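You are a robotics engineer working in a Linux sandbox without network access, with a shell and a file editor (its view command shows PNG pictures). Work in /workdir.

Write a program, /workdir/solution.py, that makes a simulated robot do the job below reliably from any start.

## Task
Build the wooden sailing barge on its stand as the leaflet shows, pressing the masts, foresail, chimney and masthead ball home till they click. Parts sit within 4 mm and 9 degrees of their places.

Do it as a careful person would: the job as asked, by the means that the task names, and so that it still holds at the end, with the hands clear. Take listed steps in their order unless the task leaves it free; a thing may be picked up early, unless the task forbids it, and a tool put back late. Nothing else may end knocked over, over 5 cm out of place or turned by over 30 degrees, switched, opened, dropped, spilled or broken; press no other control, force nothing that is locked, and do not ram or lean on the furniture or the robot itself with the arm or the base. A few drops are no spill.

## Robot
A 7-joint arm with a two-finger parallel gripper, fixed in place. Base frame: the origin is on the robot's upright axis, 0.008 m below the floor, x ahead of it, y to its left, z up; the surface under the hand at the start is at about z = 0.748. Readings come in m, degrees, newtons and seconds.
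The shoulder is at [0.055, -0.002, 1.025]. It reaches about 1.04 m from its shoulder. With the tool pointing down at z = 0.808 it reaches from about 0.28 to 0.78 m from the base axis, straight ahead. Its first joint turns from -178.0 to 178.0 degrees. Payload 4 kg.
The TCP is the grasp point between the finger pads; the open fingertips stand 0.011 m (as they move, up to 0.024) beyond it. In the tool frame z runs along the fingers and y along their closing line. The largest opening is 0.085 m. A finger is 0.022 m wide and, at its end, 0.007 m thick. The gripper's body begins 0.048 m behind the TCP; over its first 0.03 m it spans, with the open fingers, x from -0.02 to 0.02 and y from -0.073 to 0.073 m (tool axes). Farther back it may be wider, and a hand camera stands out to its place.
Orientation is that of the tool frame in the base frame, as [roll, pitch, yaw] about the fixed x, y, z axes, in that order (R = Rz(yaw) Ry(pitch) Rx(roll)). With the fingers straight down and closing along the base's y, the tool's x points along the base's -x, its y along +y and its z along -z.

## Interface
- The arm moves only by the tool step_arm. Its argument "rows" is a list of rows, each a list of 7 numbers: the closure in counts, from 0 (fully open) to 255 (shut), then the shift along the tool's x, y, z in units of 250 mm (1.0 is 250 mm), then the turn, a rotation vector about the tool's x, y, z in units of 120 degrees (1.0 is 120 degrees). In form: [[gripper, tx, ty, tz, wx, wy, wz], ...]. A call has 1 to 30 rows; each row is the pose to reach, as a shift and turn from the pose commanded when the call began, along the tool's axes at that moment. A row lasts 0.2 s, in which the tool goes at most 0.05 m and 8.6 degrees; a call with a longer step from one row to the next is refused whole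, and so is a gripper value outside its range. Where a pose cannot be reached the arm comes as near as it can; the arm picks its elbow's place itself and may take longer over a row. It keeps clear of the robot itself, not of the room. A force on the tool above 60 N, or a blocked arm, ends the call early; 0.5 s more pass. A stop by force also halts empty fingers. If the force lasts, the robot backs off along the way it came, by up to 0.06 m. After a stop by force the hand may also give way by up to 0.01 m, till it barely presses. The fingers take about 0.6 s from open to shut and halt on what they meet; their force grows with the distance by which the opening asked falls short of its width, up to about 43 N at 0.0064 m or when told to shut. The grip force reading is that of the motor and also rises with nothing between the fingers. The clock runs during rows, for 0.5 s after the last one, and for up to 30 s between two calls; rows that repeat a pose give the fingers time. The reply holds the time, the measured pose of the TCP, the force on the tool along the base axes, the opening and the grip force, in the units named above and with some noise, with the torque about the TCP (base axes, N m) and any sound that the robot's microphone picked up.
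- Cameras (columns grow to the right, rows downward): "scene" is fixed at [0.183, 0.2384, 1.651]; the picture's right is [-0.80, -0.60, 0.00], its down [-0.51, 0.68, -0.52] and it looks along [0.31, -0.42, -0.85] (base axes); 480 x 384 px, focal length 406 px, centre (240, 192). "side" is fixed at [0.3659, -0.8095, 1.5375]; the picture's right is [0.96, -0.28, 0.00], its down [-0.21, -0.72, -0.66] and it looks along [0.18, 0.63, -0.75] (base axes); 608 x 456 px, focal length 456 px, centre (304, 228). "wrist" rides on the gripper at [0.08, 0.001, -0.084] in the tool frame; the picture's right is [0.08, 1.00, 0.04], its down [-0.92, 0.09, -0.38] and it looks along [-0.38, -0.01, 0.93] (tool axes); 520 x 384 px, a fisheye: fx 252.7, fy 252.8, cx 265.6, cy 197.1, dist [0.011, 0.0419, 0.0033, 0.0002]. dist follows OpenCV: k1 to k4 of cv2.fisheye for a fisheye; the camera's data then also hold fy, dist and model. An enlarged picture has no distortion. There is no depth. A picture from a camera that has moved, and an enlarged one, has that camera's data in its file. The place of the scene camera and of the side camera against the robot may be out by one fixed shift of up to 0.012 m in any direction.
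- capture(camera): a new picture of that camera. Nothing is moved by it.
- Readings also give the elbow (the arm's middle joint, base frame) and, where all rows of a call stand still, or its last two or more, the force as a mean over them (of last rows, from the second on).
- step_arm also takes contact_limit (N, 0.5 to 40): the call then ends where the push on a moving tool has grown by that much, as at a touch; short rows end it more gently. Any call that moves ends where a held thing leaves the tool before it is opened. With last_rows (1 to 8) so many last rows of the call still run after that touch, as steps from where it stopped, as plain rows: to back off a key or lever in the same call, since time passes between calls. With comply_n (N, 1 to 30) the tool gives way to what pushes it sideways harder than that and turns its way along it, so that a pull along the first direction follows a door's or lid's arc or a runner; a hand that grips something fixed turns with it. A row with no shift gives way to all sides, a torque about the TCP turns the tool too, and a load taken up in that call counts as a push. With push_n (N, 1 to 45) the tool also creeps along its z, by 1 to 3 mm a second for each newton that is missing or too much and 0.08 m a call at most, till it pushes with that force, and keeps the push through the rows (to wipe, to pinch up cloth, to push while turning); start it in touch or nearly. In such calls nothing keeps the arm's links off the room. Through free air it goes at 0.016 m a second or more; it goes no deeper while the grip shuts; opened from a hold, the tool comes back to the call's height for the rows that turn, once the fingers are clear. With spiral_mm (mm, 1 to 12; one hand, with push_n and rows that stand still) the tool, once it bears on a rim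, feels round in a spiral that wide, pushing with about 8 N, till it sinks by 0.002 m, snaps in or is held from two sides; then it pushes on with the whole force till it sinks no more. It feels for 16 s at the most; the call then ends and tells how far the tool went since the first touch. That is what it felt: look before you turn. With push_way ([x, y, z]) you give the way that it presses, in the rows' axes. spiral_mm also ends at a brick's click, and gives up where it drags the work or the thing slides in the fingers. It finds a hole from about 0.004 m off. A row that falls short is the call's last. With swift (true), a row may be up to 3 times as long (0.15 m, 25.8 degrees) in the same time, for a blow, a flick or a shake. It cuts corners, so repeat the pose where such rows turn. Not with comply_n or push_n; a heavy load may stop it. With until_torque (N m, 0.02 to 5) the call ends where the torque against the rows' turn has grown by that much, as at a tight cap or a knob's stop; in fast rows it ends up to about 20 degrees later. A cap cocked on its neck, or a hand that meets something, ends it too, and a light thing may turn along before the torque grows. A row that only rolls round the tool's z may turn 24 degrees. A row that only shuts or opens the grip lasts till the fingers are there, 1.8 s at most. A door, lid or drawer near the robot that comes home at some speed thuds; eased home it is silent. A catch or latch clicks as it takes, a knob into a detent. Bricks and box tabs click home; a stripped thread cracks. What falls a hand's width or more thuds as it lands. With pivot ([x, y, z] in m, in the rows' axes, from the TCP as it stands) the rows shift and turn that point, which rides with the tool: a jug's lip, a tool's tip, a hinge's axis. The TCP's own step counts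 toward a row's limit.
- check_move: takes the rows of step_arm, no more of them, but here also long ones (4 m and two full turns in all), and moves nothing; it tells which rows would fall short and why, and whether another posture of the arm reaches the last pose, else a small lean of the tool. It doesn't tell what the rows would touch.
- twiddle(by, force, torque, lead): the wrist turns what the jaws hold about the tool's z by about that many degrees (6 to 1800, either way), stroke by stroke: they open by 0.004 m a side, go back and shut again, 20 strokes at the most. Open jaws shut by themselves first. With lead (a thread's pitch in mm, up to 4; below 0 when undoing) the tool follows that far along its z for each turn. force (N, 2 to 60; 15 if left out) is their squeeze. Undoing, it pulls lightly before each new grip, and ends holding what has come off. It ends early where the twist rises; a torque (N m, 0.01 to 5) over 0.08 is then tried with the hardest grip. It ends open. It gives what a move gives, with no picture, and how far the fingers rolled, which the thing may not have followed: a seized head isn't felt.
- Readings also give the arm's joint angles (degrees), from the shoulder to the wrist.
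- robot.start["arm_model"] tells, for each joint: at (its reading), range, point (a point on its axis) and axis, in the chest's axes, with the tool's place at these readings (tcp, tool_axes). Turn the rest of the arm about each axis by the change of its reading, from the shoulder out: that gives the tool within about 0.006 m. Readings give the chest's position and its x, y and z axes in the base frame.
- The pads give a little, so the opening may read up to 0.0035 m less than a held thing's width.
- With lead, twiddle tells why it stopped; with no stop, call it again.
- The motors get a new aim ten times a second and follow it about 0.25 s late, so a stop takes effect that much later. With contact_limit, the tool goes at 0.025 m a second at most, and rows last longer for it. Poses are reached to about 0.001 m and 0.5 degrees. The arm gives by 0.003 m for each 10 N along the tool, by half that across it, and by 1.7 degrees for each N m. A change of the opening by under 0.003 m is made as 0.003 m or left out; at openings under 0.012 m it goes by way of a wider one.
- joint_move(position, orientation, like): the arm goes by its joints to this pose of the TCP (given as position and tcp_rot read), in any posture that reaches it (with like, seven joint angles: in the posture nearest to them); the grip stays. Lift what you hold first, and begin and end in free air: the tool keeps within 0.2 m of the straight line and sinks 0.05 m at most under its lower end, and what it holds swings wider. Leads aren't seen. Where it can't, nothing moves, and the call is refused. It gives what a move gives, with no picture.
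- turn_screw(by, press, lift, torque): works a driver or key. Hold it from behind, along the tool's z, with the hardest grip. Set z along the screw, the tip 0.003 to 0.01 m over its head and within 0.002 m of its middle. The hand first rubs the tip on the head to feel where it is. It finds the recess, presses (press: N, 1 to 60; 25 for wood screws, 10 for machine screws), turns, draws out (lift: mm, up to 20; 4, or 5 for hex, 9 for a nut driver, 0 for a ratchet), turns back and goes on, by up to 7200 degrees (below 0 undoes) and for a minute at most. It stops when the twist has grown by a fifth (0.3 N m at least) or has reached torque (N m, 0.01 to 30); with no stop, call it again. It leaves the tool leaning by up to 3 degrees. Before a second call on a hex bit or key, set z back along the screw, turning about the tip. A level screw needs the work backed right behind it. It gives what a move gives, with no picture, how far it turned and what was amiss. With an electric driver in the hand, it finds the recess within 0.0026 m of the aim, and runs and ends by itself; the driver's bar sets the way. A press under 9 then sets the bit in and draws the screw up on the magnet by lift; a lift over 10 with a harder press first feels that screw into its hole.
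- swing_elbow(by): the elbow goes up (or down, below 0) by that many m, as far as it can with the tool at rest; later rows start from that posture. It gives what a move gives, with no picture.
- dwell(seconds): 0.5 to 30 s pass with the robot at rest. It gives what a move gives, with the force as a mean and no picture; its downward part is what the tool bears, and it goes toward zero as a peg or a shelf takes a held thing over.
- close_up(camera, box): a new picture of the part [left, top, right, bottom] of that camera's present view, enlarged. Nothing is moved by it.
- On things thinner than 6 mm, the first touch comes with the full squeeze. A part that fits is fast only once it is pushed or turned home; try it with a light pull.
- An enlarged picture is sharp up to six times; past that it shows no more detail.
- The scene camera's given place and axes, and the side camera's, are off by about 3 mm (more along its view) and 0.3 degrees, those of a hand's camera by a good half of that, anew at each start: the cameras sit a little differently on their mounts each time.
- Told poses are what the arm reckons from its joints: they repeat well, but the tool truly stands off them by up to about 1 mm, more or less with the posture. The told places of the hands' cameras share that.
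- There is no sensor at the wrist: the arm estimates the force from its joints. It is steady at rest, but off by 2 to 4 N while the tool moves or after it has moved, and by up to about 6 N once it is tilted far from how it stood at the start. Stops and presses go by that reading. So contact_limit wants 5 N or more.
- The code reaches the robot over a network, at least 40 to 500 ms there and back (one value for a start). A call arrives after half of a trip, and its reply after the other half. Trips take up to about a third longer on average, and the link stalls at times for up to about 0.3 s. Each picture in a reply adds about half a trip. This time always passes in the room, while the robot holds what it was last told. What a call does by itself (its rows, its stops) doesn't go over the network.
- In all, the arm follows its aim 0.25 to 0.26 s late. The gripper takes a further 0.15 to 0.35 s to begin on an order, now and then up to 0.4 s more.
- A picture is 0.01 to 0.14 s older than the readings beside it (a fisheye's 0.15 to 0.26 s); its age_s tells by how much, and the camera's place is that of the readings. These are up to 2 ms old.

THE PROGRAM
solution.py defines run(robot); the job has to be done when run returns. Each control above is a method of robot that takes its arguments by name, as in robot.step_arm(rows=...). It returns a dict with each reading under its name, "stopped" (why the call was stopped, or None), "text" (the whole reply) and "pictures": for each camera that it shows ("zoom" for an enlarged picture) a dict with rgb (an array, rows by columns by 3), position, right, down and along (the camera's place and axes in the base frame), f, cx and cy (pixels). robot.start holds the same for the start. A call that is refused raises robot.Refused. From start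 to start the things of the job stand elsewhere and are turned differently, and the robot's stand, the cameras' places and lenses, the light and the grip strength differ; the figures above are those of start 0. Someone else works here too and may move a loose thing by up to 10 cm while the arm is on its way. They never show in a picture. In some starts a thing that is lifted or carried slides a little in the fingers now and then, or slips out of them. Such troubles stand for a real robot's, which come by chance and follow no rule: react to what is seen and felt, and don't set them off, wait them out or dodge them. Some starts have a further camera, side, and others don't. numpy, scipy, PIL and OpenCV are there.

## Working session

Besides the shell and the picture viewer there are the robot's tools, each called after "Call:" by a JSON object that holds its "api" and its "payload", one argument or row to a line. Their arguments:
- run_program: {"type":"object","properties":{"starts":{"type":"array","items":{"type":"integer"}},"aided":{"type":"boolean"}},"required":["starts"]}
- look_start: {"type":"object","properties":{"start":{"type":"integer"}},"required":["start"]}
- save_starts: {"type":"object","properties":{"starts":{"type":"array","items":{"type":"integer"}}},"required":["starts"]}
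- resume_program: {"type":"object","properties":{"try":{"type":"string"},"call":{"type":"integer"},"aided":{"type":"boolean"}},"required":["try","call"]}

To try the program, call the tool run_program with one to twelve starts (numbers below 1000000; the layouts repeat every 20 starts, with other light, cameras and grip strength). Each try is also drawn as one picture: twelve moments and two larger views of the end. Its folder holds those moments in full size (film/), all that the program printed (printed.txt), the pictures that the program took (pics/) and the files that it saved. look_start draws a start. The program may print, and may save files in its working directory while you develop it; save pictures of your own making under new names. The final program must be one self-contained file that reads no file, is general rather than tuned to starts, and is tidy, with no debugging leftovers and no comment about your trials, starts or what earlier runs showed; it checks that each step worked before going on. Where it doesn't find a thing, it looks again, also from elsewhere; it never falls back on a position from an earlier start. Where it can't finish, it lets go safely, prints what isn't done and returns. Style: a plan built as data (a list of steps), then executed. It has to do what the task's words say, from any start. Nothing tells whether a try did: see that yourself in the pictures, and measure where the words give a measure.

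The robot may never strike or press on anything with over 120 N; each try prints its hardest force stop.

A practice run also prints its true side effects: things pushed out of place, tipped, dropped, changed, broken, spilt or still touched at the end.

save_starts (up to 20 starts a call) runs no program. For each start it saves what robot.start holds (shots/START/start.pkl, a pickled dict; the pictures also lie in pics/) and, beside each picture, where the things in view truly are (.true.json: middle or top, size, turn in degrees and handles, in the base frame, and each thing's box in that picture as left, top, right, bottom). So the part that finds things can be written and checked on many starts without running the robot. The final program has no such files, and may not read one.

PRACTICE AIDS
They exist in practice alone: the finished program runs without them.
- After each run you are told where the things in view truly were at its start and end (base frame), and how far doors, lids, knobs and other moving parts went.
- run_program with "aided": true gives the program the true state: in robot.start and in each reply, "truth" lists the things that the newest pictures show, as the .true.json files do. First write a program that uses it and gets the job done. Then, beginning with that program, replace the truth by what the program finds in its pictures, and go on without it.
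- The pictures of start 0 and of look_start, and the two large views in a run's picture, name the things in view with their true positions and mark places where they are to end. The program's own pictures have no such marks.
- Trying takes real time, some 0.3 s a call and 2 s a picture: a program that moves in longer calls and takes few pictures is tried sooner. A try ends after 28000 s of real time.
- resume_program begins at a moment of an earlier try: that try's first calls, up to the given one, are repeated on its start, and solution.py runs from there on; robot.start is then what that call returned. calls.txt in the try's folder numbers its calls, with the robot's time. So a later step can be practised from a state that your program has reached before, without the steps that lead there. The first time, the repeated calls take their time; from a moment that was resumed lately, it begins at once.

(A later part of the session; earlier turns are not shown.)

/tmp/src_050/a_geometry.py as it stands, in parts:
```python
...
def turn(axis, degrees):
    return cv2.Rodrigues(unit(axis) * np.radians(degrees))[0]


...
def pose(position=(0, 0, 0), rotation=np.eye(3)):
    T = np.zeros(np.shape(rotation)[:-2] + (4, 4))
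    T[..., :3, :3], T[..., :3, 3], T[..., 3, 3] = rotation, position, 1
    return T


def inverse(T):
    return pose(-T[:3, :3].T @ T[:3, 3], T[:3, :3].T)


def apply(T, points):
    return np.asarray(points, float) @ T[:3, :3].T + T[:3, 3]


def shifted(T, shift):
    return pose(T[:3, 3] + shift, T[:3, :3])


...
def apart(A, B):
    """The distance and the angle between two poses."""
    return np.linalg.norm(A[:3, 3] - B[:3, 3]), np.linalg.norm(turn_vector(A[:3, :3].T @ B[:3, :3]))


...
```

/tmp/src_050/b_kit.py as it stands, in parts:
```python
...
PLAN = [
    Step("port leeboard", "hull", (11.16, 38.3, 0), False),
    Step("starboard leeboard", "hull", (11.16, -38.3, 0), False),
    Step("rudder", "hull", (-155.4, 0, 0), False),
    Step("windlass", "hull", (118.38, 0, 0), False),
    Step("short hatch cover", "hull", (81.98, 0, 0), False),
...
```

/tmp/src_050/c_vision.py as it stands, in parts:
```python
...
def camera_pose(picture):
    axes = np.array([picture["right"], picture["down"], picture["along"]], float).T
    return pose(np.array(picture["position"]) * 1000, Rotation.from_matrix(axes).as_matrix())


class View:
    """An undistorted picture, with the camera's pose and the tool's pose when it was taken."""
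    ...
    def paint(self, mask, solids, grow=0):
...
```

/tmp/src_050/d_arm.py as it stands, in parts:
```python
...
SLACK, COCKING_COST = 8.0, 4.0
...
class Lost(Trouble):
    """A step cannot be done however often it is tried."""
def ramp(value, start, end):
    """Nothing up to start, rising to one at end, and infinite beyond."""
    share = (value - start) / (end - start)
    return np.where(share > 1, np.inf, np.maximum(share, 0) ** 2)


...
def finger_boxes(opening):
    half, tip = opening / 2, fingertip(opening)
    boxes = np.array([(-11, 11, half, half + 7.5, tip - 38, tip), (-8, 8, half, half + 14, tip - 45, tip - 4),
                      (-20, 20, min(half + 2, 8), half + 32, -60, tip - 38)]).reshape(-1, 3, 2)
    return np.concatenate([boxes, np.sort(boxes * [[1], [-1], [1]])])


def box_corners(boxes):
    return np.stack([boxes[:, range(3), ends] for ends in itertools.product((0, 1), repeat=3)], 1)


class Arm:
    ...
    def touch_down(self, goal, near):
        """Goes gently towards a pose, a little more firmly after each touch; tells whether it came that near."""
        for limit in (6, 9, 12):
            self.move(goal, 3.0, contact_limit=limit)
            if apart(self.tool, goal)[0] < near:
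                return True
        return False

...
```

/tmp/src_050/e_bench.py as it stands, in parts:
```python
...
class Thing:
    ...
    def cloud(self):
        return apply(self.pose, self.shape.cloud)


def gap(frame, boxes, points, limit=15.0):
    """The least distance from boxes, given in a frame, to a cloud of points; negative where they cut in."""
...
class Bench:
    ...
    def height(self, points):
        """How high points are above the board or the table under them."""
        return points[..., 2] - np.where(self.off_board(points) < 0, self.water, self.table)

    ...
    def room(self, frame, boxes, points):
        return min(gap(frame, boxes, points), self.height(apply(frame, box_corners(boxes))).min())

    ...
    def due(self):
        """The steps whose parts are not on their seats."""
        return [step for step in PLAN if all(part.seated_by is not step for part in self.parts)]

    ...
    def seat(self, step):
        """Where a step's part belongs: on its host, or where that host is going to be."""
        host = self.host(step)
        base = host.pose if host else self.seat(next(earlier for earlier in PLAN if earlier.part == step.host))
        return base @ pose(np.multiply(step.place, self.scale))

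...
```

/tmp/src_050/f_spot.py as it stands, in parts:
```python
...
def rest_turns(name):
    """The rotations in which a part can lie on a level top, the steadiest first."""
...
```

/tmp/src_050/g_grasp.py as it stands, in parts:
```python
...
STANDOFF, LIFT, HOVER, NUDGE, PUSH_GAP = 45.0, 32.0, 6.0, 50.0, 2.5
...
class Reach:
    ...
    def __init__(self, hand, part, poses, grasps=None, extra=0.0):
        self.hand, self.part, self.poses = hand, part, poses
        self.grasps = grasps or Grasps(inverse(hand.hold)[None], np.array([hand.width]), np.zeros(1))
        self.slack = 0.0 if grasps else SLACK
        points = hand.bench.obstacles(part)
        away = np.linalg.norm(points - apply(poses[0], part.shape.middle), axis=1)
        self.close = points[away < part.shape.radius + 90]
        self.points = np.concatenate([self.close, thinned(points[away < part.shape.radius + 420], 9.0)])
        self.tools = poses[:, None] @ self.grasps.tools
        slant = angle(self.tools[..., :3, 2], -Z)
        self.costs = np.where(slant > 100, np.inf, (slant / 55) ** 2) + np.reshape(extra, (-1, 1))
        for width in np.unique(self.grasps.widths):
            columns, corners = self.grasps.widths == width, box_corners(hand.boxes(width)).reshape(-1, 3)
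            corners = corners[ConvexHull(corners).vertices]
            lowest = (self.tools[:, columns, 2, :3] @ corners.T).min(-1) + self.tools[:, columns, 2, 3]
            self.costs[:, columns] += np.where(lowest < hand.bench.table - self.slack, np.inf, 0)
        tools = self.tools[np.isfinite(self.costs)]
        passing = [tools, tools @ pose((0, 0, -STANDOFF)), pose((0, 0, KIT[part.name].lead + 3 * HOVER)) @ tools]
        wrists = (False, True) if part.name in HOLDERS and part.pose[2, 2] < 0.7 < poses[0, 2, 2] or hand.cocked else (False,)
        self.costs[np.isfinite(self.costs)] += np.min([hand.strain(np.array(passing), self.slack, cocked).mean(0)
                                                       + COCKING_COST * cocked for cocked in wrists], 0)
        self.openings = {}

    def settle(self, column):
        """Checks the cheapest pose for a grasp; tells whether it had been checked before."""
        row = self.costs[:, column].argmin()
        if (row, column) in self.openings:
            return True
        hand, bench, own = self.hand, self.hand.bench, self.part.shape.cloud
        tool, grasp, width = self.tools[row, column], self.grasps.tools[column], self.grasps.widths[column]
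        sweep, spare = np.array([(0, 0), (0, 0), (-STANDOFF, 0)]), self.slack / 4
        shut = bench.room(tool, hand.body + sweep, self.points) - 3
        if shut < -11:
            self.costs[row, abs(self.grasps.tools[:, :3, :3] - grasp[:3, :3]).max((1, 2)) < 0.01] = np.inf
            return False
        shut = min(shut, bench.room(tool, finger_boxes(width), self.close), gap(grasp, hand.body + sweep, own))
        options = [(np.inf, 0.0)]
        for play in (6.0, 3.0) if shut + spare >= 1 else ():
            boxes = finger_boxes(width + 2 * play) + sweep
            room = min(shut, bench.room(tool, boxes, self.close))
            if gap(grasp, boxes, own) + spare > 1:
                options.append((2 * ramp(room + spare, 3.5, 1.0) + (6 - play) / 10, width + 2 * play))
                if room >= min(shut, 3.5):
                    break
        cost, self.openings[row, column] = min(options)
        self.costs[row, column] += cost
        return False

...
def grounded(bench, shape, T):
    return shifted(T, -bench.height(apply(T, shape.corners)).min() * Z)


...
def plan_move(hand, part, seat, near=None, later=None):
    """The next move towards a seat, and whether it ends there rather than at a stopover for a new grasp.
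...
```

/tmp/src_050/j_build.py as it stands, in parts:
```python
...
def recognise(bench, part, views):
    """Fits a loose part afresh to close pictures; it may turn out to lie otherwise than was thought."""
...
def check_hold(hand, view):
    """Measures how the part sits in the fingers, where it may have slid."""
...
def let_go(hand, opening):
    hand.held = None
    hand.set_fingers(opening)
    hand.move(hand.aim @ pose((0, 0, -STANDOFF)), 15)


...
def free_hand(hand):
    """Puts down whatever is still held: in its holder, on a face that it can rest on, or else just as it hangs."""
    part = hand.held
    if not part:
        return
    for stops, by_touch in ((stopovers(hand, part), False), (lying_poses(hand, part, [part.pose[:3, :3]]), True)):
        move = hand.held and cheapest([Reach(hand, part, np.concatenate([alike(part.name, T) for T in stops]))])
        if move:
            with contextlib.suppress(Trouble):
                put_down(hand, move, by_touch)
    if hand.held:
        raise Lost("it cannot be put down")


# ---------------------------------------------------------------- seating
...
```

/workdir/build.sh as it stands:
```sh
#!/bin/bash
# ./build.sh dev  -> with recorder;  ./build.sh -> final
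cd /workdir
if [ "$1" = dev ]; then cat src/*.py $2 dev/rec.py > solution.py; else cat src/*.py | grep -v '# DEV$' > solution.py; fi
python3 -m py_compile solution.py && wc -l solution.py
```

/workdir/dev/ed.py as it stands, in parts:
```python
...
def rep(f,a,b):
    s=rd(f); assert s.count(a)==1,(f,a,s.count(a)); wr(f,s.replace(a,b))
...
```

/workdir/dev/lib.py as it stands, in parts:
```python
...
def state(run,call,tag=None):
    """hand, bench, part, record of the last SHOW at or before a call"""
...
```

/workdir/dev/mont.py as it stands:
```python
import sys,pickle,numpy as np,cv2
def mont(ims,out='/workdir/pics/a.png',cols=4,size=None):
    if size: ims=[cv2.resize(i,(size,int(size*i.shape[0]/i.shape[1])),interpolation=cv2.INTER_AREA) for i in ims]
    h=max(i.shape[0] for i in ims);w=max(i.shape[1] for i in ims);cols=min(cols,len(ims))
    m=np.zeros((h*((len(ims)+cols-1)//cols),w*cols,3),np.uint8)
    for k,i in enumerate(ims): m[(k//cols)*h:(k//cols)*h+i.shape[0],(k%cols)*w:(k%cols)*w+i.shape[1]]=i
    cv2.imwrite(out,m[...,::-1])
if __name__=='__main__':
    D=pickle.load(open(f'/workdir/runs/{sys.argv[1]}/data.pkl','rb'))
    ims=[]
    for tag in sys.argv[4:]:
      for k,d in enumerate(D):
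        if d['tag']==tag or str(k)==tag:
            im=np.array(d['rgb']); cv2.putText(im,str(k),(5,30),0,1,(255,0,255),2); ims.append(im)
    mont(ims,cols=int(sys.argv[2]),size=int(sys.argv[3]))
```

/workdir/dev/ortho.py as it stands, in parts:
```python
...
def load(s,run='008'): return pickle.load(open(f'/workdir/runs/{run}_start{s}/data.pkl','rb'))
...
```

View /workdir/pics/a.png

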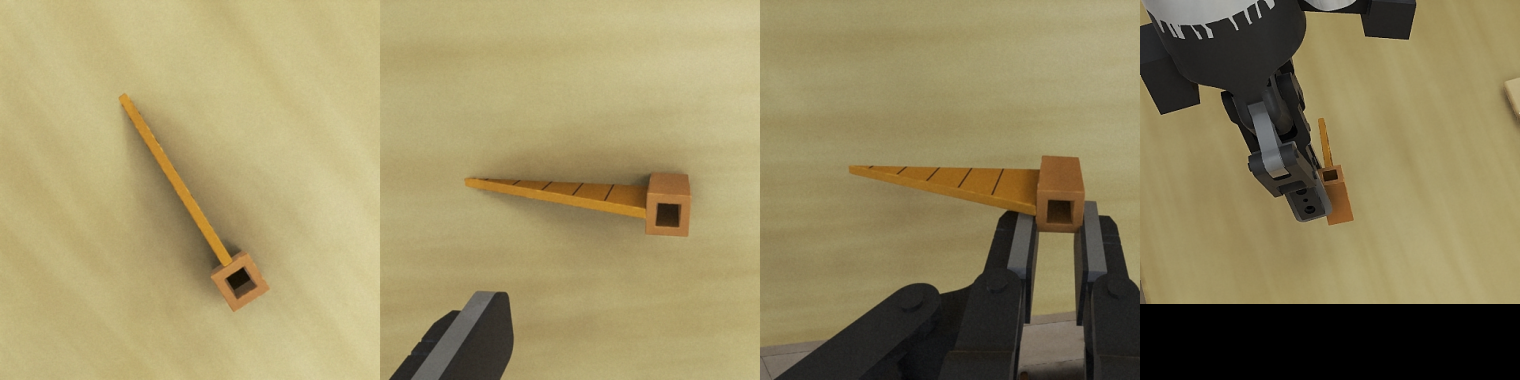

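```bash
cd /workdir && sed -n 1036,1041p runs/051_start173/log.txt | cut -c1-60; cat > /tmp/t173.py <<'E'
exec(open('/workdir/dev/lib.py').read())
from PIL import Image
import re
n=int(re.findall(r'#(\d+)',''.join(open('/workdir/runs/051_start173/log.txt').readlines()[:1041]))[-1])
h,b,p,S,rec=state('051_start173',n,'hold')
for s in PLAN:
    c=[t for t in b.parts if t.seated and t.name==s.part and not t.seated_by]
    if c: min(c,key=lambda t:apart(t.pose,b.seat(s))[0]).seated_by=s
step=b.due()[0]
def view(k,op):
    d=json.load(open('/workdir/runs/050_start173/pics/%d_zoom.json'%k)); d['rgb']=np.array(Image.open('/workdir/runs/050_start173/pics/%d_zoom.png'%k).convert('RGB'))
    tool=camera_pose(d)@inverse(h.camera); v=View(d,tool,h.mount); v.paint(v.covered,apply(tool,box_corners(finger_boxes(op))),1+v.f/200); return v
a,c,e=view(639,85),view(642,85),view(650,15)
p.pose=grounded(b,p.shape,pose((371,373,740),turn(Z,-90)@rest_turns('topsail')[0]))
recognise(b,p,[a]); recognise(b,p,[c,a])
h.tool=h.aim=e.tool; h.held=p; h.width=14.95; h.opening=15
p.pose=shifted(p.pose,50.5*Z); h.hold=h.taken=inverse(h.tool)@p.pose
check_hold(h,e)
sweep=np.array([(0,0),(0,0),(-STANDOFF,0)]); H=h.hold
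for d in(0,1,2,3,5):
    h.hold=shifted(H,-d*X); p.pose=h.tool@h.hold
    try: m,f=plan_move(h,p,b.seat(step)); r=(round(m.cost,2),f,m.release)
    except Trouble as t: r=t
    print(d,gap(inverse(h.hold),finger_boxes(21)+sweep,p.shape.cloud).round(2),r)
E
python3 /tmp/t173.py
```

```text
  #650 step_arm 5  t 1493.50 [355.8 356.1 786.6] F [0.9, -3.
  #651 step_arm 6  t 1495.60 [356.2 356.1 824.9] F [0.6, -2.
  #652 close_up wrist
  #653 close_up scene
watch [0. 0. 0.]
hold topsail [0.9, 0.09] [216, 78] 0.83 slid [-2.11  0.17  3
recognise topsail 1 score 0.74 moved [ -0.21  48.64 -30.44] axis 94.9 up [0.09 0.   1.  ] other 0.73 vs truth None
recognise topsail 2 score 0.71 moved [-0.08  0.16  1.75] axis 0.5 up [ 0.08 -0.01  1.  ] other 0.46 vs truth None
hold topsail [0.82] [216] 0.82 slid [0.06 0.53 0.05] turned [ 0.2  -0.4  -0.23] vs truth None
0 1.46 (np.float64(0.06), True, np.float64(26.95))
1 0.46 (np.float64(0.06), True, np.float64(26.95))
2 -0.54 (np.float64(0.07), True, np.float64(26.95))
3 -1.54 there is no room to grasp it
5 -2.76 there is no room to grasp it
```

```bash
cd /workdir && python3 - <<'E'
exec(open('/workdir/dev/ed.py').read())
rep('g_grasp.py','''        shut = min(shut, bench.room(tool, finger_boxes(width), self.close), gap(grasp, hand.body + sweep, own))
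''','''        beside_part = max(gap(grasp, hand.body + sweep, own), 0 if self.held else -np.inf)
        shut = min(shut, bench.room(tool, finger_boxes(width), self.close), beside_part)
''')
rep('g_grasp.py','''            if gap(grasp, boxes, own) + spare > 1:
                options.append((2 * ramp(room + spare, 3.5, 1.0) + (6 - play) / 10, width + 2 * play))
                if room >= min(shut, 3.5):
                    break
''','''            brushing = gap(grasp, boxes, own) + spare <= 1
            if self.held or not brushing:
                options.append((2 * ramp(room + spare, 3.5, 1.0) + (6 - play) / 10 + brushing, width + 2 * play))
            if room >= min(shut, 3.5) and not brushing:
                break
''')
rep('g_grasp.py','''        self.slack = 0.0 if grasps else SLACK
''','''        self.held, self.slack = not grasps, 0.0 if grasps else SLACK
''')
rep('j_build.py','''    if hand.held:
        raise Lost("it cannot be put down")
''','''    if hand.held:
        hand.touch_down(shifted(hand.aim, -hand.bench.height(part.cloud()).min() * Z), 3.5)
        let_go(hand, hand.width + 12)
''')
rep('j_build.py','''"""Puts down whatever is still held: in its holder, on a face that it can rest on, or else just as it hangs."""''','''"""Puts down whatever is still held: in its holder, on a face that it can rest on, as it hangs, or else right below."""''')
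E
python3 /tmp/t173.py | tail -5; cat dev/sim.py | head -60
```

```text
0 1.46 (np.float64(0.06), True, np.float64(26.95))
1 0.46 (np.float64(0.06), True, np.float64(26.95))
2 -0.54 (np.float64(0.07), True, np.float64(26.95))
3 -1.54 (np.float64(1.07), True, np.float64(26.95))
5 -2.76 (np.float64(1.08), True, np.float64(26.95))
# offline kinematic simulation with perfect perception: sim.py first last [v]
exec(open('/workdir/dev/lib.py').read())
LAY=pickle.load(open('/workdir/dev/layouts.pkl','rb')); VERB=len(sys.argv)>3
class FR:
    Refused=type('Refused',(Exception,),{})
    def __init__(s,st): s.start=st
def mk(seed):
    rng=np.random.default_rng(seed); T,k,tr=LAY[seed%40]; st=pickle.load(open(f'/workdir/shots/{seed%40}/start.pkl','rb'))
    h=Hand(FR(st))
    if seed>=40: T=pose(T[:3,3]+rng.uniform(-1,1,3)*(12,60,5),turn(Z,rng.uniform(-4,4))@T[:3,:3])
    b=h.bench=Bench(T,round(k,2)); b.expect_masts()
    ts=[t for t in tr if t['name']=='topsail'][0]
    for name in ['topsail']+[n for n in b.missing() if n!='topsail']:
        sh=b.shapes[name]; R=rest_turns(name); up=max(R,key=lambda r:r[2,2]); side=min(R,key=lambda r:abs(r[2,2]))
        for it in range(500):
            if 'lee' in name: r=R[rng.choice([0,1,2,3],p=[.25,.05,.3,.4])]
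            elif name=='chimney': r=side
            elif name in('barrel','windlass'): r=side if rng.random()<.15 else up
            elif name=='rudder': r=R[rng.choice([0,0,4,5])] if rng.random()<.3 else up
            else: r=up
            p=b.at((rng.uniform(-400,400),rng.uniform(-330,-65),0)); yaw=rng.uniform(0,360)
            if name=='topsail':
                p=apply(T@inverse(LAY[seed%40][0]),np.array(ts['centre'])*1000)+rng.normal(size=3)*it
                if seed<40: yaw=ts['yaw']
            P=pose(p,turn(Z,yaw)@r)@pose(-sh.middle); P=shifted(P,-b.height(apply(P,sh.corners)).min()*Z); t=Thing(name,sh,P,1.)
            ob=np.concatenate([q.cloud() for q in b.things(b.board)]+[(lambda f:f[f[:,2]>b.water+3])(b.obstacles())])
            if cKDTree(ob[:,:2]).query(t.cloud()[:,:2])[0].min()>(3 if name=='topsail' else 14) and np.linalg.norm(p[:2])>345: break
        b.parts.append(t)
    h.aim=h.tool=h.from_polar([0,400,b.table+300,0,0,0])[0]; h.joints=np.zeros(7); h.want=0
    return h
def _follow(s,poses,**o):
    s.aim=s.tool=poses[-1]; s.opening=FULL_OPENING*(1-s.closure/255)
    if s.closure==255: s.opening=max(0,s.want-0.4)
    if 'push_n' in o: s.clicked=s.clicked or not s.held or np.random.random()<.15
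    return True
Arm.follow=_follow
def _jump(s,goal,cocked=False):
    s.aim=s.tool=goal; s.cocked=cocked
    if cocked: COST.append(('COCK',s.strain(goal,8,True)))
Arm.jump=_jump
Hand.zoom=lambda s,*a:None
def recognise(*a): pass
def track_boat(*a): return True
def survey(*a): pass
def find_boat_again(*a): pass
def is_amiss(*a): return False
def lifts_boat(*a): return False
def check_hold(*a): pass
def sits(hand,part,step,variant): part.pose=hand.bench.seat(step)@variant; return True
_ap=approach
def approach(hand,*a):
    m=_ap(hand,*a); hand.want=m.width; COST.append((a[0].name,m.cost)); return m
_pd=put_down
def put_down(hand,move):
    p=hand.held; _pd(hand,move); T=move.goal
    if p.name not in HOLDERS:
        ups=np.concatenate([alike(p.name,pose(rotation=rest))[:,2,:3] for rest in rest_turns(p.name)])@T[:3,:3].T
        T=turned_about(T,apply(T,p.shape.middle),turn_onto(ups[ups[:,2].argmax()],Z)); T=shifted(T,-hand.bench.height(apply(T,p.shape.corners)).min()*Z)
        if apart(T,move.goal)[1]>3: COST.append(('TIP',apart(T,move.goal)[1]))
    p.pose=T
```

```bash
cd /workdir && grep -n "brushing\|beside_part\|self.held, self.slack" src/g_grasp.py | cut -c1-150; (timeout 500 python3 dev/sim.py 0 3 > /tmp/s0.txt 2>&1 & timeout 500 python3 dev/sim.py 11 14 > /tmp/s1.txt 2>&1; wait); cut -c1-220 /tmp/s0.txt /tmp/s1.txt | head -20; ./build.sh dev
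```

```text
120:        self.held, self.slack = not grasps, 0.0 if grasps else SLACK
152:        beside_part = max(gap(grasp, hand.body + sweep, own), 0 if self.held else -np.inf)
153:        shut = min(shut, bench.room(tool, finger_boxes(width), self.close), beside_part)
158:            brushing = gap(grasp, boxes, own) + spare <= 1
159:            if self.held or not brushing:
160:                options.append((2 * ramp(room + spare, 3.5, 1.0) + (6 - play) / 10 + brushing, width + 2 * play))
161:            if room >= min(shut, 3.5) and not brushing:
0 takes 22 59s [('topsai', 7.1), ('barrel', 4.8), ('chimne', 5.6)] []
1 takes 19 21s [('topsai', 5.5)] []
2 takes 22 54s [('port l', 8.1), ('TIP', 36.0), ('starbo', 10.7)] []
3 takes 21 18s [('port l', 13.1), ('port l', 8.1)] []
11 takes 22 64s [('port l', 13.9), ('starbo', 10.5), ('topsai', 6.0), ('port l', 9.1), ('barrel', 4.9)] []
12 takes 22 38s [('port l', 13.3), ('port l', 9.3), ('starbo', 7.5)] []
13 takes 23 69s [('topsai', 5.6), ('port l', 6.6), ('starbo', 13.7), ('TIP', 36.0), ('starbo', 7.6), ('chimne', 7.8)] ['starboar 30s']
14 takes 19 18s [('topsai', 5.8)] []
2421 solution.py
```

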